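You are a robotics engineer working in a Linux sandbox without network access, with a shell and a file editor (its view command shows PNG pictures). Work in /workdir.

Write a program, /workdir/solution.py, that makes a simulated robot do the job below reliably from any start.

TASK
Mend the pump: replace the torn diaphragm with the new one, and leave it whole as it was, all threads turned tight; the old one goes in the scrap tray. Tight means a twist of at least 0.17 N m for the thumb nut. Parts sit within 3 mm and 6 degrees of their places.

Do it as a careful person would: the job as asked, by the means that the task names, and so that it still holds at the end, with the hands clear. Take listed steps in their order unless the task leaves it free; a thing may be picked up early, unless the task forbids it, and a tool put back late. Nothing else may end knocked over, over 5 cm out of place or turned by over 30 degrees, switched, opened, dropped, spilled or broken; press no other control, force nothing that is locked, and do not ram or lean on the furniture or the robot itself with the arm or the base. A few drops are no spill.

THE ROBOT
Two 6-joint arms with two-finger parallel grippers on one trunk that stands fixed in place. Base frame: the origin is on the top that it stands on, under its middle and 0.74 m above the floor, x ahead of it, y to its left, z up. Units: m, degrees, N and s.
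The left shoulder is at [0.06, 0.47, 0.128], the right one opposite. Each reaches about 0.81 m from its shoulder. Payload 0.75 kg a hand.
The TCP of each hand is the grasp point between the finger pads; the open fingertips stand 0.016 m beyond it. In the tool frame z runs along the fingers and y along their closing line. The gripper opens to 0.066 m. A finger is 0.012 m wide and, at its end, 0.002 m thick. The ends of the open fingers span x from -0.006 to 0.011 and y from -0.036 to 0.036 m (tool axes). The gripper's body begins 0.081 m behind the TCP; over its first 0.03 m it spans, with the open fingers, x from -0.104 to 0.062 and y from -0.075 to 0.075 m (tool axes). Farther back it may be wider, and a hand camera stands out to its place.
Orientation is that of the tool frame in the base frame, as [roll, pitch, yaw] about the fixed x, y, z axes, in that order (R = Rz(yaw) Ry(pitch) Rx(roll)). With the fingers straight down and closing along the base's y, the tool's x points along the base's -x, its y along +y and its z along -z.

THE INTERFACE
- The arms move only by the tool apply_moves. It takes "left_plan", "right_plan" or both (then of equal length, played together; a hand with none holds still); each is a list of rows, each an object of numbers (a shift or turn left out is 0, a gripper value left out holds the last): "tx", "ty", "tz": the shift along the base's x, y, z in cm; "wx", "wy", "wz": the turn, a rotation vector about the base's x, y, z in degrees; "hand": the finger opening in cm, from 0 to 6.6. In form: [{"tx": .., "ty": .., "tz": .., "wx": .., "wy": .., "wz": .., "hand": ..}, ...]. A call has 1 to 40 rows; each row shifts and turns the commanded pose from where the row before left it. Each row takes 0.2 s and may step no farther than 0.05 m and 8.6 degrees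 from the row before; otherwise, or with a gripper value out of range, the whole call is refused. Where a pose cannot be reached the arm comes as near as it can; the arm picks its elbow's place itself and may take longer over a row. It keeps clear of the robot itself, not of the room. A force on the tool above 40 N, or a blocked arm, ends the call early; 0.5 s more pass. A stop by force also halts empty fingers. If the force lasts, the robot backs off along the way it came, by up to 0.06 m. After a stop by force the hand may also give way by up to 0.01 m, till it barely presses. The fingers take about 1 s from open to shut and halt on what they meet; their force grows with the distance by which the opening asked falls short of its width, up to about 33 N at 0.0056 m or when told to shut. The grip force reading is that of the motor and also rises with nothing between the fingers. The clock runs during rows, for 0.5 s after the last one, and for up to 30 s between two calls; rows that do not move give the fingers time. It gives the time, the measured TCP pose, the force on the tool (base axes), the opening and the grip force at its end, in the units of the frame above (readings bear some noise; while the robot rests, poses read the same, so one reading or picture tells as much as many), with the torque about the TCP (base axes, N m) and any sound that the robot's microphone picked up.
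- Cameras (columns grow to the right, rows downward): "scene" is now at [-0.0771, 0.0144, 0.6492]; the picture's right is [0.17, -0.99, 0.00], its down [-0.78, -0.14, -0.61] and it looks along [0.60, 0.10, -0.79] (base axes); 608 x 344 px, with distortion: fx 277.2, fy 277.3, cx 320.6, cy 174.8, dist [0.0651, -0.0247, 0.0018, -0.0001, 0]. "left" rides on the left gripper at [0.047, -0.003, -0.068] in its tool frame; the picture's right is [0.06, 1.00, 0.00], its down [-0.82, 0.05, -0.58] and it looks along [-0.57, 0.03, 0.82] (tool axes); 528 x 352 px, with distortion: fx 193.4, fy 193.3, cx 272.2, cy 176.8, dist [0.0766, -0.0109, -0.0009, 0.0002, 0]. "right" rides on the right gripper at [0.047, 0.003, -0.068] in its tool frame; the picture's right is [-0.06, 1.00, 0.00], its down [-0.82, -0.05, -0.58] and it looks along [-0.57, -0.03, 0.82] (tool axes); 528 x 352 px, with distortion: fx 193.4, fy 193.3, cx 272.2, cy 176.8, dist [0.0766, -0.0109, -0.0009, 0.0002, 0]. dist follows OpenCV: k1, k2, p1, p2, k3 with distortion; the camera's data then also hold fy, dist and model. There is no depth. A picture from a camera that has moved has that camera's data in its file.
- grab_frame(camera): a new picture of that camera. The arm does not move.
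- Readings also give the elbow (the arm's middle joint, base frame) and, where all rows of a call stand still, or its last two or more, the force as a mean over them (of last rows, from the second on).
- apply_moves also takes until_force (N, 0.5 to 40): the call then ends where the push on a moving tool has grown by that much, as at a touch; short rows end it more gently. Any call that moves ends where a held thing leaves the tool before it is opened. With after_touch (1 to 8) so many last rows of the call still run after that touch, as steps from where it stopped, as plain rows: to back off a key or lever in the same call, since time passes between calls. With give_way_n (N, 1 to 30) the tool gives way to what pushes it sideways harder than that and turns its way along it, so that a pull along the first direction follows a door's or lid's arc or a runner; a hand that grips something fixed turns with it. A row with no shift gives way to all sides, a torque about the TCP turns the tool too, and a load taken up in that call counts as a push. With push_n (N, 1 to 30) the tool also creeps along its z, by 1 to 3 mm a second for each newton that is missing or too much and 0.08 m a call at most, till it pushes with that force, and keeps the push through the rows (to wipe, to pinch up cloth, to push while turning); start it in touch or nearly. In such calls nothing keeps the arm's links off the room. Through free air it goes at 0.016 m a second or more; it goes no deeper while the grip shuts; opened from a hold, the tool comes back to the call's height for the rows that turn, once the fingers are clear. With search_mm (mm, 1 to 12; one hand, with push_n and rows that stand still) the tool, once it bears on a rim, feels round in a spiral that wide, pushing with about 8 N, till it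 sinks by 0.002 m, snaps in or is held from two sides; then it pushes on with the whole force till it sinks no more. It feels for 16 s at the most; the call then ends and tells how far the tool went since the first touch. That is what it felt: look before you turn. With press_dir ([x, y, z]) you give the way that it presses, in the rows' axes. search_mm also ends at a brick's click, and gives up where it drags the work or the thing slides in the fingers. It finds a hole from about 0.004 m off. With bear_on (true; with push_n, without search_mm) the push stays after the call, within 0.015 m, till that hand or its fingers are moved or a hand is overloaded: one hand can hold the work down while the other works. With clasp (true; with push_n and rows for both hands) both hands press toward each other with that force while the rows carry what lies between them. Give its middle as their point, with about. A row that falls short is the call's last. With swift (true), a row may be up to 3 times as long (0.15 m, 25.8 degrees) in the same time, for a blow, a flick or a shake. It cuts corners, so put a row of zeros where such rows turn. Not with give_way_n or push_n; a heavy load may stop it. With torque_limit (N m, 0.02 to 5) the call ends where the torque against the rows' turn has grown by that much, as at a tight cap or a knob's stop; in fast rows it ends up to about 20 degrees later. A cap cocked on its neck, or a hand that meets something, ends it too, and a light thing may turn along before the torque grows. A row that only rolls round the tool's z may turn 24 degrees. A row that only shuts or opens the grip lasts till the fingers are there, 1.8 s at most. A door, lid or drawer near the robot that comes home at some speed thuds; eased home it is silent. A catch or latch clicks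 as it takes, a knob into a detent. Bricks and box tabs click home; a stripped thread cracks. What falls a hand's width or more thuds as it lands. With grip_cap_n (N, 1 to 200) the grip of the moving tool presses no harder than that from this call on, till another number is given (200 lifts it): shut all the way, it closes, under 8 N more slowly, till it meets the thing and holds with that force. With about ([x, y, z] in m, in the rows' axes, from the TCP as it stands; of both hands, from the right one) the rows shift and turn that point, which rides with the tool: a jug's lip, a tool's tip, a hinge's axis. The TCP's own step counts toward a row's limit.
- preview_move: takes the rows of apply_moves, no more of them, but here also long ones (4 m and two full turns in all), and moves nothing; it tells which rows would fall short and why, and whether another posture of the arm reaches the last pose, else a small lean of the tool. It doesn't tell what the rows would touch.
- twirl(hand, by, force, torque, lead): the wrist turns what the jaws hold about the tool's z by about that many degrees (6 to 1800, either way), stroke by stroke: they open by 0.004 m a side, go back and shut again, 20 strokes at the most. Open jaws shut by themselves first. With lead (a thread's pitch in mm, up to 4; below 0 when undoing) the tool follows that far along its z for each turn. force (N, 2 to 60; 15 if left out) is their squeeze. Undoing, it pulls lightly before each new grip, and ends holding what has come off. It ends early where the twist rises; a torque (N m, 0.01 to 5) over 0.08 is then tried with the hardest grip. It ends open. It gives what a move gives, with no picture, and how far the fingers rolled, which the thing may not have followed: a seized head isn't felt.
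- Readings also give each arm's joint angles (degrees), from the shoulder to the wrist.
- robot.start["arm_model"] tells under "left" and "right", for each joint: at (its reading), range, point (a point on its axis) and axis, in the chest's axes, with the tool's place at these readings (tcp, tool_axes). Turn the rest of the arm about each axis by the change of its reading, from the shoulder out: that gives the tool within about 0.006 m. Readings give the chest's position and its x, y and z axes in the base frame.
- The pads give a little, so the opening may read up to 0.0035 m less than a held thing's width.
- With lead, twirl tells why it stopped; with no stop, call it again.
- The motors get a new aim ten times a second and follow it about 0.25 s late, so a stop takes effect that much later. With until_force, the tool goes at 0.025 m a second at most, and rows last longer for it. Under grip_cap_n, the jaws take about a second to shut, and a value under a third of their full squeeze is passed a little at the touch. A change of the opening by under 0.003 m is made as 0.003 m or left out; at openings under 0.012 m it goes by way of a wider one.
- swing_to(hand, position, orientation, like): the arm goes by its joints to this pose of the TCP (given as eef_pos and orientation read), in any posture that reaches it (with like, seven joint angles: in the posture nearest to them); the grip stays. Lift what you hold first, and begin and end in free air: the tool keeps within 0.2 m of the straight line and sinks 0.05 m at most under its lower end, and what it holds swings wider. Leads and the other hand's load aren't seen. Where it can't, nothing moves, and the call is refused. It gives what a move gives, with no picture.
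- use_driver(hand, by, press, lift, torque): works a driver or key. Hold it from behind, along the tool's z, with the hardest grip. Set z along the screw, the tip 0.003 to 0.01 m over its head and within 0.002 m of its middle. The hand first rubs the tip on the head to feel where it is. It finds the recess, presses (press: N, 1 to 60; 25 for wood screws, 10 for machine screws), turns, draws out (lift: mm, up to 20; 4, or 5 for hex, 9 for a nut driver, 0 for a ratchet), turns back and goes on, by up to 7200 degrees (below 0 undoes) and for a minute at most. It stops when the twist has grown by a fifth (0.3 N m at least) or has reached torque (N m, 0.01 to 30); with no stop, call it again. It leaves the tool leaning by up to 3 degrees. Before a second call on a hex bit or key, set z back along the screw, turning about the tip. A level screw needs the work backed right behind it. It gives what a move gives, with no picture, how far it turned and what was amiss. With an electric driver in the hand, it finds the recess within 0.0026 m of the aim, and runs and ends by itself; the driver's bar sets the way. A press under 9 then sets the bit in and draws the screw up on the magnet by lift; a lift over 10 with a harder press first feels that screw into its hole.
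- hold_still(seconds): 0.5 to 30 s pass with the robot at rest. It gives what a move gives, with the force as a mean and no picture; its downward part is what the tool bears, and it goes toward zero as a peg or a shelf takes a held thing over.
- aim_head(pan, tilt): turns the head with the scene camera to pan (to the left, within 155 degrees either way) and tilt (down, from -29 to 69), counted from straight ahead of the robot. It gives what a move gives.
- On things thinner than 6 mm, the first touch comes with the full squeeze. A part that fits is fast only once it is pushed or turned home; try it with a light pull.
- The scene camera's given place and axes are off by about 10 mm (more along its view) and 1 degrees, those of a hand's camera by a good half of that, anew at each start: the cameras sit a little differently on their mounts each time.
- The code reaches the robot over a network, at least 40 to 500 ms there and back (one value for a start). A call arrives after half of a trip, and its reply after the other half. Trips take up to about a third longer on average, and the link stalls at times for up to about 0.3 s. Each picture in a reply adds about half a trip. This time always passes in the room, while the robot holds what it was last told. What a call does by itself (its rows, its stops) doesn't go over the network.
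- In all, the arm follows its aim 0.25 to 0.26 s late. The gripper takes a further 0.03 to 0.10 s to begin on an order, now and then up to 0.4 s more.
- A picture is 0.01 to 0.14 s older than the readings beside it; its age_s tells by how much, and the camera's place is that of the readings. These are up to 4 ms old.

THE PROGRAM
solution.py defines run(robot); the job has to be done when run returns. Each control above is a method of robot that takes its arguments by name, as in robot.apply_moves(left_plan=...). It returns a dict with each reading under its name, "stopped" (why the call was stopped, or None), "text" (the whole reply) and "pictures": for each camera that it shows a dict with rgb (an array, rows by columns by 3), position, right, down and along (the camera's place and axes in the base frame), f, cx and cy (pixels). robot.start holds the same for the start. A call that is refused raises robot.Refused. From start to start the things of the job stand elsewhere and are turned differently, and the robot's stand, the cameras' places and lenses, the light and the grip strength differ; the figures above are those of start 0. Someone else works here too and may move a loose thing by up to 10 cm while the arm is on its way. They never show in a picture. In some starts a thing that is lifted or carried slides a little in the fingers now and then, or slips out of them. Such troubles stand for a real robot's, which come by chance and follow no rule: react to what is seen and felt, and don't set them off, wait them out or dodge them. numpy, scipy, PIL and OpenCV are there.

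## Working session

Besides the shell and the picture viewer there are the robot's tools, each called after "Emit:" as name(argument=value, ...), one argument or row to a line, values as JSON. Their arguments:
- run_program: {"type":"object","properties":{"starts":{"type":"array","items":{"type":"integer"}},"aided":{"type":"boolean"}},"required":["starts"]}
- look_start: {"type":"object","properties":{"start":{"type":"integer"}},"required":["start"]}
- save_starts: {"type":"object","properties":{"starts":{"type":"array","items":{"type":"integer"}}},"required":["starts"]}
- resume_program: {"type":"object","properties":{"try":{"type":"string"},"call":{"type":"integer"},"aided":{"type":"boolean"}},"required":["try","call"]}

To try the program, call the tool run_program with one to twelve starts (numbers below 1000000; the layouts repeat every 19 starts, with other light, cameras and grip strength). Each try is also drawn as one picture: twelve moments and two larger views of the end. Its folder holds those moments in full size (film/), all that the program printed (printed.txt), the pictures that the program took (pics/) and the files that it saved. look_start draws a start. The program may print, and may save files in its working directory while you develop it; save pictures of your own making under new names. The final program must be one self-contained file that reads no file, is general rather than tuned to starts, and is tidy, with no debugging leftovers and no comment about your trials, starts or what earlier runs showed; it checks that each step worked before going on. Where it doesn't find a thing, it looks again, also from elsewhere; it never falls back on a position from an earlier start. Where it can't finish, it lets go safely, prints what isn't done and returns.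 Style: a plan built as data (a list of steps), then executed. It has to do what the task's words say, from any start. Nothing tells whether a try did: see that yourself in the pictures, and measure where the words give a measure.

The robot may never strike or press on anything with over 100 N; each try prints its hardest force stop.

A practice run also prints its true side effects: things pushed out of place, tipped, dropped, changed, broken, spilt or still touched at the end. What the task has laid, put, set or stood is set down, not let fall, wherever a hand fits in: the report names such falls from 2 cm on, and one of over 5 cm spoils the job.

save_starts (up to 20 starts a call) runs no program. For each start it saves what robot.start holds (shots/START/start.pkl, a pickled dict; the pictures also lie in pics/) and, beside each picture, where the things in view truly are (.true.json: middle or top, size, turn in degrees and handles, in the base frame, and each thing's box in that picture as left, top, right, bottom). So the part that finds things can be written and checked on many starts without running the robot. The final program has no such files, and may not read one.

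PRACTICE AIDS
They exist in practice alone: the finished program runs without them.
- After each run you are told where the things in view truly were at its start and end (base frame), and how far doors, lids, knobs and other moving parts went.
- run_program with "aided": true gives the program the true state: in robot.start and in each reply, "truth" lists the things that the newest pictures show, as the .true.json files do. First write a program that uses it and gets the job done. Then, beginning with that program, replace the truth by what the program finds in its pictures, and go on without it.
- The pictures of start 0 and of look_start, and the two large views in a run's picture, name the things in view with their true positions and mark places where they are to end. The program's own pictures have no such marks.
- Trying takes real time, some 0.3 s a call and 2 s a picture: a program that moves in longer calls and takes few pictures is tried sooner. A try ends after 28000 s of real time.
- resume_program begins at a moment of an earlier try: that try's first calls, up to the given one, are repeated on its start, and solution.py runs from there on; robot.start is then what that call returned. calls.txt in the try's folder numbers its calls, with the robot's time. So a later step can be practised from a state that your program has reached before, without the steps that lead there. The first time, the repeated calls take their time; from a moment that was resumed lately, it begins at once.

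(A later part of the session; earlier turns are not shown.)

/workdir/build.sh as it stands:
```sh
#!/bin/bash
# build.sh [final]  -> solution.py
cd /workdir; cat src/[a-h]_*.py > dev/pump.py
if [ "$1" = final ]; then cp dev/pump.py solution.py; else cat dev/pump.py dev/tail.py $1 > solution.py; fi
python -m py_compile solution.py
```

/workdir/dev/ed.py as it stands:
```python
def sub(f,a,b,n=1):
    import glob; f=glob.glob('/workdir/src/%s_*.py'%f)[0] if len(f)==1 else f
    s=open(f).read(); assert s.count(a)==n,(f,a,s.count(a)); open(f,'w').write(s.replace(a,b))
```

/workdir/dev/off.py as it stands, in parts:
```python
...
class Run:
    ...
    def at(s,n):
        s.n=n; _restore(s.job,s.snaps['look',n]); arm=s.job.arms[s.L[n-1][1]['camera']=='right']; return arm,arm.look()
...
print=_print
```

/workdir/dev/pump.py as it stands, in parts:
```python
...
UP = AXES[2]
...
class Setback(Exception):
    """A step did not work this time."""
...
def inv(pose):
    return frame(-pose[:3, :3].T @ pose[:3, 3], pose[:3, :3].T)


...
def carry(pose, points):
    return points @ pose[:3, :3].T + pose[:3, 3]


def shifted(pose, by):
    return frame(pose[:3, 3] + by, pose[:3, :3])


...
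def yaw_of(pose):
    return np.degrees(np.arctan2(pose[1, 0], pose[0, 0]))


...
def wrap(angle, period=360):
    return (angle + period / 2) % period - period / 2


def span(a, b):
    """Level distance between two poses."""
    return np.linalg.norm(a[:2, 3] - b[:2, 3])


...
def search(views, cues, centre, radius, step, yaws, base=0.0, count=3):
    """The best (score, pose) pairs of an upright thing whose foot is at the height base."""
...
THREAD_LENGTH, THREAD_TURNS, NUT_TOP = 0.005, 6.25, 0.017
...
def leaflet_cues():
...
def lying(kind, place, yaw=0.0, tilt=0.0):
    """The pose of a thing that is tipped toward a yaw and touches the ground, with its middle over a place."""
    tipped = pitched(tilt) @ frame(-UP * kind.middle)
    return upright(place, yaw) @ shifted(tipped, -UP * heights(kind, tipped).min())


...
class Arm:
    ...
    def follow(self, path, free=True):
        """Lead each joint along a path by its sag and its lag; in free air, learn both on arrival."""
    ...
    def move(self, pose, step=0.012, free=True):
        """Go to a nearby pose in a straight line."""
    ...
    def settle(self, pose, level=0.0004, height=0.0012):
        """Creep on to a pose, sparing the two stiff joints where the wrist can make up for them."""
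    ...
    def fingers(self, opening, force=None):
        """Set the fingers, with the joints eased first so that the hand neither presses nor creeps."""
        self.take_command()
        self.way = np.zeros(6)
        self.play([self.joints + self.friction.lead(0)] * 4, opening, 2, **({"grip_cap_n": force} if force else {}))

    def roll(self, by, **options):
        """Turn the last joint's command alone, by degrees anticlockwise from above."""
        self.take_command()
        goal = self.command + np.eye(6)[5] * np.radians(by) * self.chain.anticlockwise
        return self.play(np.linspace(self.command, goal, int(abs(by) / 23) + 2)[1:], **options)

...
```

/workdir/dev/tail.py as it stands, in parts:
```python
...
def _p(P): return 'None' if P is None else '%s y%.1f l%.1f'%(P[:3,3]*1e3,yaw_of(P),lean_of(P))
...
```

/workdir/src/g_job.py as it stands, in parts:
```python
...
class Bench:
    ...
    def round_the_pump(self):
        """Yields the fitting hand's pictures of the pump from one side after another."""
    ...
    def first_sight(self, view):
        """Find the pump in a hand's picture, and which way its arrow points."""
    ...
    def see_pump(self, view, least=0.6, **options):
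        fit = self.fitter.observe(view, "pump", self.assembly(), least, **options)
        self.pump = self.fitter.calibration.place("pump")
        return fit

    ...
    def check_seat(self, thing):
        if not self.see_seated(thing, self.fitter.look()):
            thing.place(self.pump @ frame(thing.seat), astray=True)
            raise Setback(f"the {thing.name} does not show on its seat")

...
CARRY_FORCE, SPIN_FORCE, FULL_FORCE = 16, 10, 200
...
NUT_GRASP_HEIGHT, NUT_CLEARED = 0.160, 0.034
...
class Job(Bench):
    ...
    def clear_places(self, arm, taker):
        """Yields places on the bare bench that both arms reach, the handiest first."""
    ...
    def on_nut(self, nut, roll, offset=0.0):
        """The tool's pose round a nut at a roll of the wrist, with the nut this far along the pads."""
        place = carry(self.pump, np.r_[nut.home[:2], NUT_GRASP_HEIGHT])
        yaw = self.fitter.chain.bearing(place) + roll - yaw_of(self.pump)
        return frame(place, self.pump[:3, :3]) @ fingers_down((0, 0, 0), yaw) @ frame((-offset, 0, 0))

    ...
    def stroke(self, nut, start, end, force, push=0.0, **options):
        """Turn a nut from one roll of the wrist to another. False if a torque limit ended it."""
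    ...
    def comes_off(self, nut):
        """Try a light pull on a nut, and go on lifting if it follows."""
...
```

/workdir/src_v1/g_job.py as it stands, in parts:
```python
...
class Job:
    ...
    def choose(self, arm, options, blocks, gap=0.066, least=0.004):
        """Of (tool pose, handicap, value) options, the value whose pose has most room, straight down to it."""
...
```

```bash
cd /workdir/dev; cat > t30.py <<'E'
from off import *
from off import _restore,_OUT,_p
import glob,sys,re
for d in sorted(glob.glob('/workdir/runs/03[129]*')):
    r=Run(os.path.basename(d)); steps=sorted(n for k,n in r.snaps if k=='step')
    T={}
    for n,k,rep in [(0,0,r.start)]+r.L:
        if isinstance(rep,dict):
            for t in rep.get('truth') or []: T.setdefault(t['name'],t)
    if 'repair leaflet' in T and any(t['name']=='repair leaflet' for n,k,rep in [(0,0,r.start)]+r.L[:steps[2]] for t in rep.get('truth') or []): continue
    b=r.snaps['step',steps[3]]
    views=[r.at(n)[1] for n in r.looks if steps[2]<n<=steps[3]]
    est=b['leaflet']; y=yaw_of(est)
    s,P=search(views,leaflet_cues(),est[:2,3],0.04,0.004,np.arange(y-6,y+7,1.5),count=1)[0]
    print(os.path.basename(d),list(T) if d.endswith('start0') else '',_p(est),'hand %.2f'%s,((P-est)[:2,3]*1e3).round(),'%.0f'%wrap(yaw_of(P)-y))
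E
timeout 570 python t30.py
```

```text
031_start0 ['new diaphragm', 'valve head', 'thumb nut', 'torn diaphragm', 'mend scrap', 'scrap tray', 'repair leaflet'] [-230.   60.    0.] y52.0 l0.0 hand 0.72 [16. 20.] 3
031_start11  [-160.  140.    0.] y44.0 l0.0 hand 0.73 [16.  8.] -2
031_start16  [-190. -230.    0.] y68.0 l0.0 hand 0.69 [ 12. -16.] -2
031_start17  [670.  70.   0.] y-88.0 l0.0 hand 0.60 [-32.  16.] 2
031_start18  [-150.  140.    0.] y44.0 l0.0 hand 0.75 [0. 0.] 3
031_start2  [-130.  160.    0.] y48.0 l0.0 hand 0.75 [12.  0.] 2
031_start7  [-200. -180.    0.] y68.0 l0.0 hand 0.72 [ -4. -12.] -3
032_start101  [-120.  170.    0.] y56.0 l0.0 hand 0.67 [4. 4.] 0
032_start102  [-210. -200.    0.] y60.0 l0.0 hand 0.74 [0. 8.] 4
032_start104  [-190.   90.    0.] y56.0 l0.0 hand 0.67 [-20.   0.] -2
032_start105  [-130.  160.    0.] y52.0 l0.0 hand 0.72 [12.  0.] 3
032_start106  [-150.  150.    0.] y40.0 l0.0 hand 0.74 [ 4. -4.] 3
032_start107  [-180.  100.    0.] y56.0 l0.0 hand 0.62 [8. 0.] -4
032_start108  [-230.   80.    0.] y52.0 l0.0 hand 0.73 [ 0. 12.] -3
032_start110  [-190.  120.    0.] y44.0 l0.0 hand 0.76 [8. 4.] 0
032_start111  [-190. -230.    0.] y68.0 l0.0 hand 0.72 [  8. -20.] -2
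039_start112  [650.  80.   0.] y-88.0 l0.0 hand 0.60 [-16.   8.] 0
039_start113  [-150.  140.    0.] y44.0 l0.0 hand 0.75 [0. 4.] 3
039_start114  [-220.   70.    0.] y52.0 l0.0 hand 0.71 [ 4. 12.] 2
039_start115  [-190.   80.    0.] y40.0 l0.0 hand 0.72 [8. 0.] 2
039_start116  [-130.  170.    0.] y52.0 l0.0 hand 0.75 [16. -8.] -2
039_start120  [-130.  170.    0.] y56.0 l0.0 hand 0.69 [20.  8.] 0
039_start121  [-210. -190.    0.] y60.0 l0.0 hand 0.74 [ 4. -4.] 4
039_start123  [-210.  100.    0.] y64.0 l0.0 hand 0.61 [  0. -12.] -6
```

```bash
cd /workdir; python - <<'E'
import sys; sys.path.insert(0,'dev')
from ed import sub
sub('e','''        self.follow(np.linspace(self.joints, joints, int(rows) + 2)[1:])
''','''        shares = np.r_[0.3, 1:int(rows) + 2] / (int(rows) + 1)
        self.follow(self.joints + np.outer(shares, joints - self.joints))
''')
sub('g','''        good = 0
        for view in self.round_the_pump():
            good += bool(self.see_pump(view, 0.65) if good else self.first_sight(view))
            if good == 6:
                break
        if good < 3:
            raise Setback("the pump could not be measured")
''','''        views = []
        for view in self.round_the_pump():
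            if self.see_pump(view, 0.65) if views else self.first_sight(view):
                views.append(view)
            if len(views) == 6:
                break
        if len(views) < 3:
            raise Setback("the pump could not be measured")
        if self.leaflet is not None:
            yaws = yaw_of(self.leaflet) + np.arange(-6, 7, 1.5)
            score, pose = search(views, leaflet_cues(), self.leaflet[:2, 3], 0.04, 0.004, yaws, count=1)[0]
            self.leaflet = pose if score > 0.62 else self.leaflet
''')
sub('g','''        """Look at the pump from several sides, which calibrates the fitting arm for the work on it."""''','''        """Look at the pump from several sides, which calibrates the fitting arm and places the leaflet better."""''')
sub('g','''        for place in self.clear_places(arm, taker):
            options = [(lying(kind, place, yaw, tilt) @ inv(arm.grip), 0, yaw) for yaw in range(0, 360, 30)]
            while (yaw := choose(arm, options, blocks, least=0.012)) is not None:''','''        for least, place in product((0.012, 0.003), self.clear_places(arm, taker)):
            options = [(lying(kind, place, yaw, tilt) @ inv(arm.grip), 0, yaw) for yaw in range(0, 360, 30)]
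            while (yaw := choose(arm, options, blocks, least=least)) is not None:''')
sub('g','''blocks, least=0.012) is not None:
                    return lying''','''blocks, least=least) is not None:
                    return lying''')
sub('g','''NUT_GRASP_HEIGHT, NUT_CLEARED = 0.160, 0.034''','''NUT_GRASP_HEIGHT, NUT_CLEARED = 0.022, 0.034''')
sub('g','''        place = carry(self.pump, np.r_[nut.home[:2], NUT_GRASP_HEIGHT])
''','''        place = carry(self.pump, nut.seat + UP * NUT_GRASP_HEIGHT)
''')
sub('g','''        arm = self.fitter
        if span(arm.pose, self.on_nut(nut, roll)) > 0.008 or arm.pose[2, 3] > NUT_GRASP_HEIGHT + 0.01:
''','''        arm, goal = self.fitter, self.on_nut(nut, roll)
        if span(arm.pose, goal) > 0.008 or arm.pose[2, 3] > goal[2, 3] + 0.012:
''')
sub('g','''            arm.roll(roll - arm.rolled)
            arm.settle(self.on_nut(nut, arm.rolled, offset), 0.0006, 0.0018)
''','''            if (sunk := goal[2, 3] - arm.pose[2, 3]) > 0.003:
                arm.move(shifted(arm.pose, UP * sunk))
            arm.roll(roll - arm.rolled)
            arm.settle(self.on_nut(nut, arm.rolled, offset), 0.0006, 0.0018)
''')
sub('g','''        turns, risen = (high - low) / 360, (nut.seat[2] - nut.home[2]) / THREAD_LENGTH * THREAD_TURNS
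        for _ in range(int(2 * THREAD_TURNS / turns)):
            arm.fingers(NUT_CLEARED)
            self.stroke(nut, low, high, CARRY_FORCE)
            risen += turns
            nut.seat = nut.home + UP * THREAD_LENGTH * min(risen / THREAD_TURNS, 1)
            if risen > THREAD_TURNS + 0.6 and self.comes_off(nut):
''','''        turns, risen = (high - low) / 360, turns_up(nut)
        for _ in range(int(2 * THREAD_TURNS / turns)):
            arm.fingers(NUT_CLEARED)
            self.stroke(nut, low, high, CARRY_FORCE)
            risen += turns
            nut.seat = seat_after(nut, turns)
            if risen > THREAD_TURNS + 0.6 and self.comes_off(nut):
''')
sub('g','''        """Spin a nut down, with a light push, till it bears on the head; where it binds sooner, back it off."""''','''        """Spin a nut down, at first with a light push, till it bears on the head; if it binds sooner, back it off."""''')
sub('g','''        for left in reversed(range(int((THREAD_TURNS + 4) * 360 / (high - low)))):
            free = self.stroke(nut, high, low, SPIN_FORCE, push=0.0015, torque_limit=0.07)
            arm.fingers(NUT_CLEARED)
            if not (free and left):
                self.check_seat(nut)
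                if nut.seat[2] < nut.home[2] + THREAD_LENGTH / 2:
''','''        turns = (high - low) / 360
        for left in reversed(range(int((THREAD_TURNS + 4) / turns))):
            push = 0.0015 * (turns_up(nut) > THREAD_TURNS / 2)
            free = self.stroke(nut, high, low, SPIN_FORCE, push, torque_limit=0.07)
            arm.fingers(NUT_CLEARED)
            nut.seat = seat_after(nut, -turns)
            if not (free and left):
                self.check_seat(nut)
                if turns_up(nut) < THREAD_TURNS / 2:
''')
sub('g','''def covered(view''','''def turns_up(nut):
    return (nut.seat[2] - nut.home[2]) / THREAD_LENGTH * THREAD_TURNS


def seat_after(nut, turns):
    """Where a nut sits once it is turned up its thread by so many turns more."""
    return nut.home + UP * THREAD_LENGTH * np.clip((turns_up(nut) + turns) / THREAD_TURNS, 0, 1)


def covered(view''')
E
./build.sh; sed -n 262,312p src/g_job.py; grep -n "nut.seat\|on_nut" src/g_job.py
```

```text
# ---------------------------------------------------------------- the job: taking, laying down and fitting

CARRY_FORCE, SPIN_FORCE, FULL_FORCE = 16, 10, 200
PITCHES, MOST_LEAN = (0, -22, 22, -32, 32, -40, 40), 41
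PROBES = [(0, 0), (0, 0), *circle(0.0016, 6), *circle(0.003, 6)]
NUT_GRASP_HEIGHT, NUT_CLEARED = 0.022, 0.034
TIGHT, AIMED_TWIST = 0.2, 0.25


def grasp(kind, pose, yaw, pitch=0.0):
    """The tool's pose on a thing that lies at a pose, with the fingertips off the ground."""
    middle = pose @ frame(UP * kind.middle) @ pitched(-tilt_of(kind, pose))
    tool = middle @ upright(UP * 0, yaw) @ pitched(pitch) @ fingers_down((PAD_MIDDLE, 0, kind.depth), 0)
    tips = np.vstack([finger_corners(kind.opening, side)[:2] for side in (-1, 1)])
    return shifted(tool, UP * max(heights(kind, pose).min() + 0.003 - carry(tool, tips)[:, 2].min(), 0))


def turns_up(nut):
    return (nut.seat[2] - nut.home[2]) / THREAD_LENGTH * THREAD_TURNS


def seat_after(nut, turns):
    """Where a nut sits once it is turned up its thread by so many turns more."""
    return nut.home + UP * THREAD_LENGTH * np.clip((turns_up(nut) + turns) / THREAD_TURNS, 0, 1)


def covered(view, colour, place, cells):
    """The share of the ground round a place that shows in a picture and is not of a colour."""
    layer, shown = top_view([view], colour, level_grid(place[:2, 3], cells, 0.004, 0.003))
    return np.mean((layer < 0.2) & (shown > 0))


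class Job(Bench):
    """The actions that the plan is made of. Each goes on from wherever things are, so it can be tried again."""

    def descend(self, arm, pose, top):
        """Bring the open fingers down round something whose top is at this height."""
        arm.move(above := shifted(pose, UP * max(top + 0.022 - pose[2, 3], 0)))
        arm.settle(above, 0.0008, 0.002)
        short = arm.lower(pose)
        if short > 0.007:
            raise Setback("the fingers met something on the way down")
        arm.settle(shifted(pose, UP * short * (short > 0.002)), 0.0007)

    def shut_on(self, arm, thing, pose, force=CARRY_FORCE):
        arm.fingers(0, force)
        if abs(arm.gap - thing.kind.width) > 0.004:
            arm.fingers(thing.kind.opening)
            thing.place(pose, astray=True)
            raise Setback(f"the fingers missed the {thing.name}")

280:    return (nut.seat[2] - nut.home[2]) / THREAD_LENGTH * THREAD_TURNS
564:    def on_nut(self, nut, roll, offset=0.0):
566:        place = carry(self.pump, nut.seat + UP * NUT_GRASP_HEIGHT)
573:        runs = groupby(range(-140, 141, 10), lambda r: room(self.fitter, [self.on_nut(nut, r)], blocks, 0.035) > 0.004)
581:        arm, goal = self.fitter, self.on_nut(nut, roll)
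583:            self.travel(arm, shifted(self.on_nut(nut, roll, offset), UP * 0.03))
586:            self.descend(arm, self.on_nut(nut, roll, offset), nut.seat[2] + NUT_TOP)
591:            arm.settle(self.on_nut(nut, arm.rolled, offset), 0.0006, 0.0018)
594:        self.shut_on(self.fitter, nut, self.pump @ frame(nut.seat), force)
620:            nut.seat = seat_after(nut, turns)
631:            arm.hold(nut, self.pump @ frame(nut.seat + UP * risen))
645:            nut.seat = seat_after(nut, -turns)
658:        if nut.seat is None:
```

Emit:
run_program(
  starts=[112,118,124,125,126,127,128,129,130,131,132,133],
  aided=true,
)

```text
start 112: the program ran to its end; ended at 1501 s after 811 calls; force stops 0; side effects: none; picture: runs/040_start112/film.png
truly, at the start (base frame, m): new diaphragm middle [0.159, -0.031, 0.006], turned -47.0 degrees; valve head middle [0.36, -0.075, 0.124], turned -90.0 degrees; thumb nut middle [0.342, -0.056, 0.146], turned -90.0 degrees; thumb nut middle [0.379, -0.093, 0.146], turned -90.0 degrees; torn diaphragm middle [0.36, -0.075, 0.104], turned -90.0 degrees; mend scrap top [0.254, -0.308, 0.004], turned -110.0 degrees; scrap tray middle [0.254, -0.308, 0.015], turned -110.0 degrees; spare switch box middle [0.51, 0.693, 0.016], turned -92.0 degrees; spare switch box middle [0.51, 0.759, 0.016], turned -86.0 degrees
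truly, at the end (base frame, m): new diaphragm middle [0.36, -0.075, 0.104], turned -90.0 degrees; valve head middle [0.359, -0.075, 0.124], turned -90.0 degrees; thumb nut middle [0.342, -0.056, 0.147], turned 175.0 degrees; thumb nut middle [0.379, -0.093, 0.147], turned -144.0 degrees; torn diaphragm middle [0.252, -0.312, 0.01], turned -19.0 degrees; mend scrap top [0.254, -0.308, 0.004], turned -110.0 degrees; scrap tray middle [0.254, -0.308, 0.015], turned -110.0 degrees
[297] put the torn diaphragm in the scrap tray: the torn diaphragm slipped out of the fingers
[322] put the torn diaphragm in the scrap tray: the torn diaphragm slipped out of the fingers
[390] fit the new diaphragm: the new diaphragm does not sit well in the fingers
[418] fit the new diaphragm: the new diaphragm slipped out of the fingers
[811] The pump is mended.
calls 811 real 1035 s {'aim_head': 10, 'grab_frame': 73, 'swing_to': 5, 'apply_moves': 913} cpu 30

start 118: the program ran to its end; ended at 627 s after 258 calls; force stops 0; side effects: mend head is still touched; picture: runs/040_start118/film.png
truly, at the start (base frame, m): new diaphragm middle [0.432, -0.063, 0.006], turned 51.0 degrees; valve head middle [0.187, -0.131, 0.124], turned 135.0 degrees; thumb nut middle [0.214, -0.131, 0.146], turned 135.0 degrees; thumb nut middle [0.161, -0.131, 0.146], turned 135.0 degrees; torn diaphragm middle [0.187, -0.131, 0.104], turned 135.0 degrees; mend scrap top [0.138, 0.117, 0.004], turned 171.0 degrees; repair leaflet middle [0.381, -0.464, 0.133], turned 133.0 degrees
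truly, at the end (base frame, m): new diaphragm middle [0.432, -0.063, 0.006], turned 51.0 degrees; valve head middle [0.296, -0.472, 0.327], turned 0.0 degrees; thumb nut middle [0.101, -0.231, 0.009], turned 171.0 degrees; thumb nut middle [0.341, -0.184, 0.009], turned 3.0 degrees; torn diaphragm middle [0.187, -0.131, 0.104], turned 135.0 degrees; mend scrap top [0.138, 0.117, 0.004], turned 171.0 degrees; repair leaflet middle [0.381, -0.464, 0.133], turned 133.0 degrees
[255] lay the head aside: the right arm has no clear way
[256] lay the head aside: the right arm has no clear way
[256] lay the head aside: the right arm has no clear way
[256] lay the head aside: the right arm has no clear way
[256] lay the head aside: the right arm has no clear way
[256] lay the head aside: the right arm has no clear way
[256] lay the head aside: the right arm has no clear way
[256] lay the head aside: the right arm has no clear way
[256] lay the head aside: the right arm has no clear way
[256] set down what is held: the right arm has no clear way
[256] set down what is held: the right arm has no clear way
[256] set down what is held: the right arm has no clear way
[256] set down what is held: the right arm has no clear way
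[256] set down what is held: the right arm has no clear way
[256] set down what is held: the right arm has no clear way
[256] set down what is held: the right arm has no clear way
[256] set down what is held: the right arm has no clear way
[256] set down what is held: the right arm has no clear way
[258] Not done: lay the head aside; put the torn diaphragm in the scrap tray; fit the new diaphragm; put the head back; put the first nut on and run it down; put the second nut on and run it down; tighten the first nut; tighten the second nut; take the hands clear
calls 258 real 1384 s {'aim_head': 11, 'grab_frame': 26, 'swing_to': 2, 'apply_moves': 394} cpu 933

start 124: the program ran to its end; ended at 1181 s after 765 calls; force stops 0; side effects: none; picture: runs/040_start124/film.png
truly, at the start (base frame, m): new diaphragm middle [0.192, -0.14, 0.006], turned -63.0 degrees; valve head middle [0.152, 0.095, 0.124], turned 45.0 degrees; thumb nut middle [0.152, 0.069, 0.146], turned 45.0 degrees; thumb nut middle [0.152, 0.122, 0.146], turned 45.0 degrees; torn diaphragm middle [0.152, 0.095, 0.104], turned 45.0 degrees; mend scrap top [0.351, 0.267, 0.004], turned 18.0 degrees; scrap tray middle [0.351, 0.267, 0.015], turned 18.0 degrees
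truly, at the end (base frame, m): new diaphragm middle [0.152, 0.096, 0.104], turned -135.0 degrees; valve head middle [0.153, 0.095, 0.124], turned 45.0 degrees; thumb nut middle [0.152, 0.069, 0.147], turned -44.0 degrees; thumb nut middle [0.152, 0.122, 0.147], turned -19.0 degrees; torn diaphragm middle [0.351, 0.265, 0.01], turned 18.0 degrees; mend scrap top [0.351, 0.267, 0.004], turned 18.0 degrees; scrap tray middle [0.351, 0.267, 0.015], turned 18.0 degrees
[593] put the second nut on and run it down: the second nut does not lie as it did
[765] The pump is mended.
calls 765 real 893 s {'aim_head': 10, 'grab_frame': 57, 'swing_to': 3, 'apply_moves': 796} cpu 25

start 125: the program ran to its end; ended at 1239 s after 716 calls; force stops 0; side effects: none; picture: runs/040_start125/film.png
truly, at the start (base frame, m): new diaphragm middle [0.08, -0.207, 0.006], turned -69.0 degrees; valve head middle [0.117, 0.06, 0.124], turned 45.0 degrees; thumb nut middle [0.117, 0.034, 0.146], turned 45.0 degrees; thumb nut middle [0.117, 0.086, 0.146], turned 45.0 degrees; torn diaphragm middle [0.117, 0.06, 0.104], turned 45.0 degrees; mend scrap top [0.322, 0.09, 0.004], turned 34.0 degrees; scrap tray middle [0.322, 0.09, 0.015], turned 34.0 degrees
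truly, at the end (base frame, m): new diaphragm middle [0.117, 0.059, 0.104], turned -135.0 degrees; valve head middle [0.116, 0.06, 0.124], turned 45.0 degrees; thumb nut middle [0.117, 0.034, 0.147], turned -54.0 degrees; thumb nut middle [0.117, 0.086, 0.147], turned -63.0 degrees; torn diaphragm middle [0.319, 0.089, 0.01], turned 35.0 degrees; mend scrap top [0.322, 0.09, 0.004], turned 34.0 degrees
[716] The pump is mended.
calls 716 real 910 s {'aim_head': 10, 'grab_frame': 60, 'swing_to': 4, 'apply_moves': 809} cpu 23

start 126: the program ran to its end; ended at 1156 s after 694 calls; force stops 0; side effects: none; picture: runs/040_start126/film.png
truly, at the start (base frame, m): new diaphragm middle [0.1, -0.087, 0.006], turned 55.0 degrees; valve head middle [0.117, 0.06, 0.124], turned 45.0 degrees; thumb nut middle [0.117, 0.034, 0.146], turned 45.0 degrees; thumb nut middle [0.117, 0.086, 0.146], turned 45.0 degrees; torn diaphragm middle [0.117, 0.06, 0.104], turned 45.0 degrees; mend scrap top [0.354, 0.168, 0.004], turned 22.0 degrees; scrap tray middle [0.354, 0.168, 0.015], turned 22.0 degrees
truly, at the end (base frame, m): new diaphragm middle [0.117, 0.06, 0.104], turned 45.0 degrees; valve head middle [0.117, 0.06, 0.124], turned 45.0 degrees; thumb nut middle [0.117, 0.034, 0.147], turned 17.0 degrees; thumb nut middle [0.117, 0.086, 0.147], turned -58.0 degrees; torn diaphragm middle [0.354, 0.165, 0.01], turned 25.0 degrees; mend scrap top [0.354, 0.168, 0.004], turned 22.0 degrees
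[301] fit the new diaphragm: the new diaphragm does not lie as it did
[694] The pump is mended.
calls 694 real 851 s {'aim_head': 10, 'grab_frame': 54, 'swing_to': 3, 'apply_moves': 758} cpu 23

start 127: the program ran to its end; ended at 1151 s after 710 calls; force stops 0; side effects: none; picture: runs/040_start127/film.png
truly, at the start (base frame, m): new diaphragm middle [0.121, -0.243, 0.006], turned -147.0 degrees; valve head middle [0.117, 0.06, 0.124], turned 45.0 degrees; thumb nut middle [0.117, 0.034, 0.146], turned 45.0 degrees; thumb nut middle [0.117, 0.086, 0.146], turned 45.0 degrees; torn diaphragm middle [0.117, 0.06, 0.104], turned 45.0 degrees; mend scrap top [0.191, 0.243, 0.004], turned 50.0 degrees; scrap tray middle [0.191, 0.243, 0.015], turned 50.0 degrees
truly, at the end (base frame, m): new diaphragm middle [0.117, 0.06, 0.104], turned -135.0 degrees; valve head middle [0.117, 0.06, 0.124], turned 45.0 degrees; thumb nut middle [0.117, 0.034, 0.147], turned -35.0 degrees; thumb nut middle [0.117, 0.086, 0.147], turned -41.0 degrees; torn diaphragm middle [0.189, 0.242, 0.01], turned 52.0 degrees; mend scrap top [0.191, 0.243, 0.004], turned 50.0 degrees; scrap tray middle [0.191, 0.243, 0.015], turned 50.0 degrees
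[710] The pump is mended.
calls 710 real 854 s {'aim_head': 10, 'grab_frame': 58, 'swing_to': 3, 'apply_moves': 758} cpu 22

start 128: the program ran to its end; ended at 672 s after 376 calls; force stops 0; side effects: none; picture: runs/040_start128/film.png
truly, at the start (base frame, m): new diaphragm middle [0.194, 0.287, 0.006], turned 51.0 degrees; valve head middle [0.131, 0.046, 0.124], turned -135.0 degrees; thumb nut middle [0.131, 0.072, 0.146], turned -135.0 degrees; thumb nut middle [0.131, 0.02, 0.146], turned -135.0 degrees; torn diaphragm middle [0.131, 0.046, 0.104], turned -135.0 degrees; mend scrap top [0.046, -0.192, 0.004], turned -158.0 degrees; repair leaflet middle [0.435, 0.112, 0.133], turned -139.0 degrees; scrap tray middle [0.046, -0.192, 0.015], turned -158.0 degrees
truly, at the end (base frame, m): new diaphragm middle [0.194, 0.287, 0.006], turned 51.0 degrees; valve head middle [0.131, 0.046, 0.124], turned -135.0 degrees; thumb nut middle [0.105, 0.188, 0.011], turned -22.0 degrees; thumb nut middle [0.131, 0.02, 0.146], turned -135.0 degrees; torn diaphragm middle [0.131, 0.046, 0.104], turned -135.0 degrees; mend scrap top [0.046, -0.192, 0.004], turned -158.0 degrees
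[124] take the first nut off: the first nut slipped out of the fingers
[158] take the first nut off: the first nut slipped out of the fingers
[191] take the first nut off: the first nut slipped out of the fingers
[221] take the first nut off: the first nut slipped out of the fingers
[250] take the first nut off: the first nut slipped out of the fingers
[279] take the first nut off: the first nut slipped out of the fingers
[310] take the first nut off: the first nut slipped out of the fingers
[344] take the first nut off: the first nut slipped out of the fingers
[372] take the first nut off: the first nut slipped out of the fingers
[376] Not done: take the first nut off; take the second nut off; part the head from the torn diaphragm; lay the head aside; put the torn diaphragm in the scrap tray; fit the new diaphragm; put the head back; put the first nut on and run it down; put the second nut on and run it down; tighten the first nut; tighten the second nut; take the hands clear
calls 376 real 473 s {'aim_head': 10, 'grab_frame': 41, 'swing_to': 6, 'apply_moves': 385} cpu 29

start 129: the program ran to its end; ended at 1178 s after 710 calls; force stops 0; side effects: none; picture: runs/040_start129/film.png
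truly, at the start (base frame, m): new diaphragm middle [0.112, -0.061, 0.006], turned -49.0 degrees; valve head middle [0.117, 0.06, 0.124], turned 45.0 degrees; thumb nut middle [0.117, 0.034, 0.146], turned 45.0 degrees; thumb nut middle [0.117, 0.086, 0.146], turned 45.0 degrees; torn diaphragm middle [0.117, 0.06, 0.104], turned 45.0 degrees; mend scrap top [0.363, 0.161, 0.004], turned 41.0 degrees; scrap tray middle [0.363, 0.161, 0.015], turned 41.0 degrees
truly, at the end (base frame, m): new diaphragm middle [0.117, 0.059, 0.104], turned -135.0 degrees; valve head middle [0.117, 0.061, 0.124], turned 45.0 degrees; thumb nut middle [0.117, 0.034, 0.147], turned -46.0 degrees; thumb nut middle [0.117, 0.086, 0.147], turned -39.0 degrees; torn diaphragm middle [0.361, 0.159, 0.01], turned -47.0 degrees; mend scrap top [0.363, 0.161, 0.004], turned 41.0 degrees
[282] put the torn diaphragm in the scrap tray: the torn diaphragm slipped out of the fingers
[710] The pump is mended.
calls 710 real 869 s {'aim_head': 10, 'grab_frame': 57, 'swing_to': 4, 'apply_moves': 772} cpu 23

start 130: the program ran to its end; ended at 1435 s after 806 calls; force stops 0; side effects: none; picture: runs/040_start130/film.png
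truly, at the start (base frame, m): new diaphragm middle [0.276, -0.174, 0.006], turned 122.0 degrees; valve head middle [0.09, -0.075, 0.124], turned 90.0 degrees; thumb nut middle [0.108, -0.094, 0.146], turned 90.0 degrees; thumb nut middle [0.071, -0.057, 0.146], turned 90.0 degrees; torn diaphragm middle [0.09, -0.075, 0.104], turned 90.0 degrees; mend scrap top [0.136, 0.101, 0.004], turned 91.0 degrees
truly, at the end (base frame, m): new diaphragm middle [0.09, -0.075, 0.104], turned 90.0 degrees; valve head middle [0.09, -0.075, 0.124], turned 90.0 degrees; thumb nut middle [0.108, -0.094, 0.147], turned -17.0 degrees; thumb nut middle [0.071, -0.057, 0.147], turned 7.0 degrees; torn diaphragm middle [0.141, 0.104, 0.01], turned 92.0 degrees; mend scrap top [0.136, 0.101, 0.004], turned 91.0 degrees
[806] The pump is mended.
calls 806 real 1035 s {'aim_head': 11, 'grab_frame': 76, 'swing_to': 4, 'apply_moves': 915} cpu 27

start 131: the program ran to its end; ended at 1050 s after 668 calls; force stops 0; side effects: none; picture: runs/040_start131/film.png
truly, at the start (base frame, m): new diaphragm middle [0.159, -0.031, 0.006], turned -47.0 degrees; valve head middle [0.36, -0.075, 0.124], turned -90.0 degrees; thumb nut middle [0.342, -0.056, 0.146], turned -90.0 degrees; thumb nut middle [0.379, -0.093, 0.146], turned -90.0 degrees; torn diaphragm middle [0.36, -0.075, 0.104], turned -90.0 degrees; mend scrap top [0.254, -0.308, 0.004], turned -110.0 degrees; scrap tray middle [0.254, -0.308, 0.015], turned -110.0 degrees
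truly, at the end (base frame, m): new diaphragm middle [0.361, -0.075, 0.104], turned -90.0 degrees; valve head middle [0.361, -0.075, 0.124], turned -90.0 degrees; thumb nut middle [0.342, -0.056, 0.147], turned 154.0 degrees; thumb nut middle [0.379, -0.093, 0.147], turned -170.0 degrees; torn diaphragm middle [0.257, -0.306, 0.01], turned -19.0 degrees; mend scrap top [0.254, -0.308, 0.004], turned -110.0 degrees; scrap tray middle [0.254, -0.308, 0.015], turned -110.0 degrees; spare switch box middle [0.51, 0.693, 0.016], turned -92.0 degrees
[668] The pump is mended.
calls 668 real 778 s {'aim_head': 9, 'grab_frame': 49, 'swing_to': 3, 'apply_moves': 690} cpu 23

start 132: the program ran to its end; ended at 1062 s after 665 calls; force stops 0; side effects: none; picture: runs/040_start132/film.png
truly, at the start (base frame, m): new diaphragm middle [0.233, -0.119, 0.006], turned -122.0 degrees; valve head middle [0.117, 0.06, 0.124], turned 45.0 degrees; thumb nut middle [0.117, 0.034, 0.146], turned 45.0 degrees; thumb nut middle [0.117, 0.086, 0.146], turned 45.0 degrees; torn diaphragm middle [0.117, 0.06, 0.104], turned 45.0 degrees; mend scrap top [0.383, 0.136, 0.004], turned 68.0 degrees; scrap tray middle [0.383, 0.136, 0.015], turned 68.0 degrees
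truly, at the end (base frame, m): new diaphragm middle [0.117, 0.06, 0.104], turned -135.0 degrees; valve head middle [0.117, 0.06, 0.124], turned 45.0 degrees; thumb nut middle [0.117, 0.034, 0.147], turned -72.0 degrees; thumb nut middle [0.117, 0.086, 0.147], turned -42.0 degrees; torn diaphragm middle [0.385, 0.139, 0.01], turned 66.0 degrees; mend scrap top [0.383, 0.136, 0.004], turned 68.0 degrees
[410] put the first nut on and run it down: the first nut does not lie as it did
[665] The pump is mended.
calls 665 real 803 s {'aim_head': 9, 'grab_frame': 49, 'swing_to': 3, 'apply_moves': 715} cpu 23

start 133: the program ran to its end; ended at 1400 s after 696 calls; force stops 0; side effects: none; picture: runs/040_start133/film.png
truly, at the start (base frame, m): new diaphragm middle [0.237, -0.078, 0.006], turned 163.0 degrees; valve head middle [0.152, 0.095, 0.124], turned 45.0 degrees; thumb nut middle [0.152, 0.069, 0.146], turned 45.0 degrees; thumb nut middle [0.152, 0.122, 0.146], turned 45.0 degrees; torn diaphragm middle [0.152, 0.095, 0.104], turned 45.0 degrees; mend scrap top [0.401, 0.158, 0.004], turned 76.0 degrees; scrap tray middle [0.401, 0.158, 0.015], turned 76.0 degrees
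truly, at the end (base frame, m): new diaphragm middle [0.152, 0.095, 0.104], turned -135.0 degrees; valve head middle [0.152, 0.095, 0.124], turned 45.0 degrees; thumb nut middle [0.152, 0.069, 0.147], turned -43.0 degrees; thumb nut middle [0.152, 0.122, 0.147], turned -53.0 degrees; torn diaphragm middle [0.403, 0.158, 0.01], turned 76.0 degrees; mend scrap top [0.401, 0.158, 0.004], turned 76.0 degrees
[368] put the head back: the head does not lie as it did
[696] The pump is mended.
calls 696 real 977 s {'aim_head': 12, 'grab_frame': 65, 'swing_to': 5, 'apply_moves': 872} cpu 22
```

```bash
cd /workdir; sed -n '/STEP take the first nut off/,$p' runs/040_start128/trace.txt | grep -v "fit#\|search" | head -170
```

```text
  40 STEP take the first nut off
  40 > undo first nut
  40     route left [array([133.,  66., 185.])]
  45     settle [ 0.4 -0.2  0.  -0.2  0.4  0.1]
  50     lower [-0.3 -0.6  0.   0.2  0.2 -0.3] F[-0.5  0.8  0.5]
  50     settle [-0.3 -0.6  0.   0.2  0.2 -0.3]
  50 > shut_on left first nut
  52     roll -8 Mz -0.11 F[-0.5 -0.1  0.3] gap 0.0221 True
  53     roll 2 Mz -0.03 F[ 1.2  0.3 -0.3] gap 0.0221 True
  54     roll 12 Mz -0.04 F[ 0.8 -1.4  0.9] gap 0.0221 True
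  55     roll 22 Mz -0.09 F[1.9 1.  2.3] gap 0.0221 True
  62     settle [-0.  -0.6  0.8  0.2  0.1  0.1]
  62 > shut_on left first nut
  64     roll 143 Mz -0.02 F[0.3 1.4 0.9] gap 0.023 True
  71     settle [ 0.2 -0.3 -0.  -0.3 -0.1 -0. ]
  71 > shut_on left first nut
  73     roll 142 Mz -0.02 F[ 0.6 -2.   0.6] gap 0.0223 True
  76     settle [-0.2  0.  -0.5 -0.4 -0.2 -0. ]
  76 > shut_on left first nut
  78     roll 143 Mz -0.05 F[-0.8  2.3  0.5] gap 0.0225 True
  82     settle [-0.2 -0.4 -0.2  0.2  0.2  0.2]
  82 > shut_on left first nut
  84     roll 143 Mz -0.06 F[ 2.4 -4.1  1.2] gap 0.023 True
  90     settle [ 0.2  0.6  1.  -0.1  0.2 -0. ]
  90 > shut_on left first nut
  92     roll 142 Mz -0.06 F[ 0.1 -1.5  5.3] gap 0.023 True
 100     settle [ 0.1 -0.1 -0.6 -0.3 -0.   0.1]
 100 > shut_on left first nut
 102     roll 142 Mz -0.09 F[ 0.  -0.8  0. ] gap 0.0223 True
 107     settle [ 0.4 -0.4 -0.3 -0.1 -0.1  0.2]
 107 > shut_on left first nut
 109     roll 142 Mz -0.01 F[ 1.  -2.5  0.4] gap 0.0228 True
 113     settle [ 0.5  0.1 -1.2 -0.2 -0.1  0.2]
 113 > shut_on left first nut
 115     roll 143 Mz 0.0 F[ 1.3  0.4 -0.5] gap 0.0232 True
 118     settle [ 0.3  0.3  0.3 -0.1  0.  -0.1]
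 118 > shut_on left first nut
 120     roll 142 Mz 0.0 F[-0.7  1.6  0.7] gap 0.023 True
 123     grip [ 0.4 -0.  22.3  0.   0.3 -0. ] gap 0.023 square True world [122.8  69.  165.2] y59.2 l0.4
 123 > lay_down left left
 123     route left [array([133.,  69., 210.]), array([ 79., 199., 140.]), array([ 79., 199.,  64.])]
 124    STOPPED apply_moves stopped in row 5 (left hand): the held thing left the tool; the commanded pose is now the measured one
 124    SOUND ['heard: thud']
 124 !! take the first nut off: the first nut slipped out of the fingers
 124 > recover
 126 > find first nut [119.8  67.1 194.4] y60.8 l3.5
 126     route left [array([129.,  71., 245.])]
 128     seated first nut False None
 128       lie 1 [122.5  16.3 138. ] y0.0 l0.0
 128     track first nut [122.1  16.6 137.1] y-0.0 l0.5 [1.0]
 128 > take_up first nut left
 128 > sight left first nut
 128     route left [array([128.,  71., 260.]), array([159., -31., 140.]), array([159., -31., 103.])]
 132     route left [array([157., -30., 140.]), array([210.,  63., 210.]), array([210.,  63., 164.])]
 136       lie 2 [123.2  16.2 138. ] y0.0 l0.0
 136     track first nut [123.   16.7 138.4] y-0.0 l0.8 [1.0]
 136     route left [array([132.,  14., 210.]), array([132.,  14., 198.])]
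 140       lie 3 [122.5  16.3 138. ] y0.0 l0.0
 140     track first nut [122.6  17.1 137.2] y0.0 l0.9 [1.0]
 143     settle [-0.  -0.6 -0.4 -0.  -0.3 -0.1]
 149     lower [-1.1  0.8  0.1 -0.  -0.  -0.1] F[0.6 0.2 1.5]
 155     settle [ 0.2  0.1  0.4 -0.3 -0.4 -0.2]
 156       lie 4 [122.5  16.3 138. ] y0.0 l0.0
 156     track first nut [122.7  17.  138. ] y-0.0 l0.7 [1.0]
 156 > shut_on left first nut
 158    STOPPED apply_moves stopped in row 5 (left hand): the held thing left the tool; the commanded pose is now the measured one
 158 !! take the first nut off: the first nut slipped out of the fingers
 158 > recover
 161 > find first nut [122.6  17.8 174.1] y-90.3 l0.9
 161     route left [array([129.,  71., 245.])]
 163     seated first nut False None
 163       lie 1 [122.6  15.5 138. ] y0.0 l0.0
 163     track first nut [122.4  16.6 137.3] y-0.0 l0.6 [1.0]
 163 > take_up first nut left
 163 > sight left first nut
 163     route left [array([130.,  70., 260.]), array([159., -30., 140.]), array([159., -30., 103.])]
 167     route left [array([210.,  63., 210.]), array([210.,  63., 164.])]
 170       lie 2 [122.5  16.2 138. ] y0.0 l0.0
 170     track first nut [123.1  16.7 138.6] y-0.0 l0.8 [1.0]
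 170     route left [array([132.,  14., 210.]), array([132.,  14., 198.])]
 174       lie 3 [122.6  16.3 138. ] y0.0 l0.0
 174     track first nut [122.6  17.3 137.3] y-0.0 l1.0 [1.0]
 180     settle [ 0.3  0.4 -0.2 -0.1  0.1 -0.2]
 186     lower [ 0.6  1.2 -0.8  0.2 -0.1 -0. ] F[ 0.2 -1.3  2.3]
 188     settle [-0.1 -0.2  0.6 -0.1 -0.1 -0.1]
 189       lie 4 [123.4  16.3 138. ] y0.0 l0.0
 189     track first nut [123.2  17.1 138.3] y-0.0 l0.6 [1.0]
 189 > shut_on left first nut
 191    STOPPED apply_moves stopped in row 5 (left hand): the held thing left the tool; the commanded pose is now the measured one
 191 !! take the first nut off: the first nut slipped out of the fingers
 191 > recover
 194 > find first nut [122.   17.2 177.6] y89.7 l0.6
 194     route left [array([130.,  71., 245.])]
 196     seated first nut False None
 196       lie 1 [122.6  16.2 138. ] y0.0 l0.0
 196     track first nut [122.4  16.8 137.4] y-0.0 l0.3 [1.0]
 196 > take_up first nut left
 196 > sight left first nut
 196     route left [array([128.,  72., 260.]), array([159., -30., 140.]), array([159., -30., 103.])]
 200     route left [array([210.,  63., 210.]), array([210.,  63., 164.])]
 203       lie 2 [122.1  15.3 138. ] y0.0 l0.0
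 203     track first nut [122.8  16.6 138.6] y-0.0 l0.9 [1.0]
 203     route left [array([132.,  13., 210.]), array([132.,  13., 198.])]
 207       lie 3 [123.4  16.2 138. ] y0.0 l0.0
 207     track first nut [122.9  17.  137.4] y0.0 l0.8 [1.0]
 209     settle [-0.2  0.8  0.4  0.  -0.2 -0.1]
 214     lower [-0.7  0.9  1.   0.1  0.2  0. ] F[ 0.  -0.9  1.9]
 218     settle [-0.8 -0.1 -0.2  0.1  0.2  0.1]
 219       lie 4 [122.6  16.2 138. ] y0.0 l0.0
 219     track first nut [122.7  16.9 138. ] y-0.0 l0.5 [1.0]
 219 > shut_on left first nut
 221    STOPPED apply_moves stopped in row 4 (left hand): the held thing left the tool; the commanded pose is now the measured one
 221 !! take the first nut off: the first nut slipped out of the fingers
 221 > recover
 224 > find first nut [121.7  15.9 178.4] y90.0 l0.4
 224     route left [array([130.,  71., 245.])]
 226     seated first nut False None
 226       lie 1 [122.7  15.4 138. ] y0.0 l0.0
 226     track first nut [122.3  15.8 136.9] y-0.0 l0.7 [1.0]
 226 > take_up first nut left
 226 > sight left first nut
 226     route left [array([128.,  72., 260.]), array([159., -31., 140.]), array([159., -31., 103.])]
 230     route left [array([157., -30., 140.]), array([210.,  62., 210.]), array([210.,  62., 164.])]
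 234       lie 2 [122.2  16.1 138. ] y0.0 l0.0
 234     track first nut [122.8  16.7 138.4] y-0.0 l0.9 [1.0]
 234     route left [array([132.,  14., 210.]), array([132.,  14., 197.])]
 238       lie 3 [122.7  16.2 138. ] y0.0 l0.0
 238     track first nut [122.7  17.2 137.6] y-0.0 l0.9 [1.0]
 240     settle [-0.6 -0.1 -1.3  0.1 -0.   0. ]
 245     lower [ 1.7 -1.  -2.4  0.3 -0.2  0. ] F[ 0.4  3.5 -0.4]
 247     settle [ 0.6  0.1  0.2  0.2 -0.1  0. ]
 248       lie 4 [122.7  16.2 138. ] y0.0 l0.0
 248     track first nut [122.8  16.8 138.1] y-0.0 l0.6 [1.0]
 248 > shut_on left first nut
 250    STOPPED apply_moves stopped in row 4 (left hand): the held thing left the tool; the commanded pose is now the measured one
 250 !! take the first nut off: the first nut slipped out of the fingers
 250 > recover
 252 > find first nut [123.2  15.7 178.9] y89.6 l0.5
 252     route left [array([130.,  71., 245.])]
 254     seated first nut False None
 254       lie 1 [122.7  16.1 138. ] y0.0 l0.0
 254     track first nut [122.4  16.8 137.3] y-0.0 l0.5 [1.0]
 254 > take_up first nut left
 254 > sight left first nut
 254     route left [array([131.,  72., 260.]), array([159., -30., 140.]), array([159., -30., 103.])]
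 258     route left [array([160., -28., 140.]), array([210.,  63., 210.]), array([210.,  63., 164.])]
 262       lie 2 [122.3  15.2 138. ] y0.0 l0.0
 262     track first nut [123.3  16.6 139. ] y-0.0 l1.2 [1.0]
 262     route left [array([133.,  14., 210.]), array([133.,  14., 198.])]
 266       lie 3 [122.7  16.1 138. ] y0.0 l0.0
 266     track first nut [122.8  17.  137.3] y-0.0 l0.9 [1.0]
 269     settle [-0.6 -0.5  1.7  0.  -0.2  0. ]
 275     lower [ 0.8 -0.1  1.1  0.   0.  -0. ] F[0.4 0.4 0.7]
 276     settle [ 0.7  0.2  0.7  0.1  0.  -0. ]
 277       lie 4 [122.7  16.1 138. ] y0.0 l0.0
 277     track first nut [123.1  16.7 137.9] y-0.0 l0.5 [1.0]
 277 > shut_on left first nut
 279    STOPPED apply_moves stopped in row 5 (left hand): the held thing left the tool; the commanded pose is now the measured one
 279 !! take the first nut off: the first nut slipped out of the fingers
 279 > recover
 282 > find first nut [124.4  17.7 176.3] y89.9 l0.5
 282     route left [array([130.,  71., 245.])]
 284     seated first nut False None
 284       lie 1 [122.   15.3 138. ] y0.0 l0.0
 284     track first nut [122.2  15.9 136.9] y0.0 l0.2 [1.0]
 284 > take_up first nut left
 284 > sight left first nut
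 284     route left [array([129.,  73., 260.]), array([159., -31., 140.]), array([159., -31., 103.])]
 288     route left [array([157., -33., 140.]), array([210.,  62., 210.]), array([210.,  62., 164.])]
 292       lie 2 [122.3  15.2 138. ] y0.0 l0.0
```

```bash
cd /workdir; sed -n '/STEP part the head/,$p' runs/040_start118/trace.txt | grep -v "fit#" | head -60; grep -n "search\|pump " runs/040_start118/trace.txt | head -20
```

```text
 228 STEP part the head from the torn diaphragm
 228 > take_off head
 228     route right [array([ 343., -186.,  140.]), array([ 190., -131.,  210.]), array([ 190., -131.,  188.])]
 234     settle [-0.1 -0.2  0.9 -0.2  0.2  0.3]
 246     lower [ 1.2 -1.1  0.1 -0.2 -0.1 -0.1] F[-0.6  0.   1.1]
 250     settle [ 0.   0.2 -0.6  0.1  0.  -0.1]
 251 > shut_on right head
 254     grip [ 1.6  0.1 26.3 -0.3  0.2 -0.2] gap 0.0534 square True world [ 187.3 -127.5  168.1] y135.3 l0.1
 255 STEP lay the head aside
 255 > lay_down right right
 255     route right []
 255 !! lay the head aside: the right arm has no clear way
 255 > recover
 256 > lay_down right right
 256     route right []
 256 !! lay the head aside: the right arm has no clear way
 256 > recover
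 256 > lay_down right right
 256     route right []
 256 !! lay the head aside: the right arm has no clear way
 256 > recover
 256 > lay_down right right
 256     route right []
 256 !! lay the head aside: the right arm has no clear way
 256 > recover
 256 > lay_down right right
 256     route right []
 256 !! lay the head aside: the right arm has no clear way
 256 > recover
 256 > lay_down right right
 256     route right []
 256 !! lay the head aside: the right arm has no clear way
 256 > recover
 256 > lay_down right right
 256     route right []
 256 !! lay the head aside: the right arm has no clear way
 256 > recover
 256 > lay_down right right
 256     route right []
 256 !! lay the head aside: the right arm has no clear way
 256 > recover
 256 > lay_down right right
 256     route right []
 256 !! lay the head aside: the right arm has no clear way
 256 STEP set down what is held
 256 > recover
 256 > lay_down right right
 256     route right []
 256 !! set down what is held: the right arm has no clear way
 256 > recover
 256 > lay_down right right
 256     route right []
 256 !! set down what is held: the right arm has no clear way
 256 > recover
 256 > lay_down right right
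 256     route right []
 256 !! set down what is held: the right arm has no clear way
 256 > recover
 256 > lay_down right right
 256     route right []
4:  10       search 0.60 [ 360. -450.    0.] y132.0 l0.0
5:  10 STEP find the pump and the tray
9:  21       search 0.96 [ 179. -144.    0.] y140.0 l0.0 0.32 [ 77. -66.   0.] y10.0 l0.0
10:  21       search 0.94 [ 188. -114.    0.] y140.0 l0.0 0.32 [ 263. -300.    0.] y80.0 l0.0
11:  21       search 0.92 [ 173. -126.    0.] y140.0 l0.0 0.32 [ 83. -60.   0.] y10.0 l0.0
12:  21       search 0.77 [120. 110.   0.] y174.0 l0.0 0.21 [ 20. 115.   0.] y0.0 l0.0
13:  21       search 0.71 [135. 140.   0.] y174.0 l0.0 0.34 [ 30. 170.   0.] y156.0 l0.0
14:  21       search 0.73 [120. 125.   0.] y174.0 l0.0 0.20 [ 20. 145.   0.] y168.0 l0.0
18:  24       search 0.96 [ 193. -136.    0.] y138.0 l0.0
31:  36       search 0.71 [ 380. -454.    0.] y133.5 l0.0
32:  36     pump [ 186.6 -128.6   -0. ] y135.6 l0.0 [-0.1 -0.3  0.2  2.  -0.9  1.9] [-0.6 -7.5 -7.2 -0.3 -0.2  0.2]
36:  40       search 0.87 [417.5 -55.    0. ] y50.0 l0.0 0.51 [ 235. -160.    0.] y60.0 l0.0
39:  43       search 1.01 [429.5 -59.5   0. ] y50.0 l0.0 0.12 [ 527. -118.    0.] y40.0 l0.0
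```

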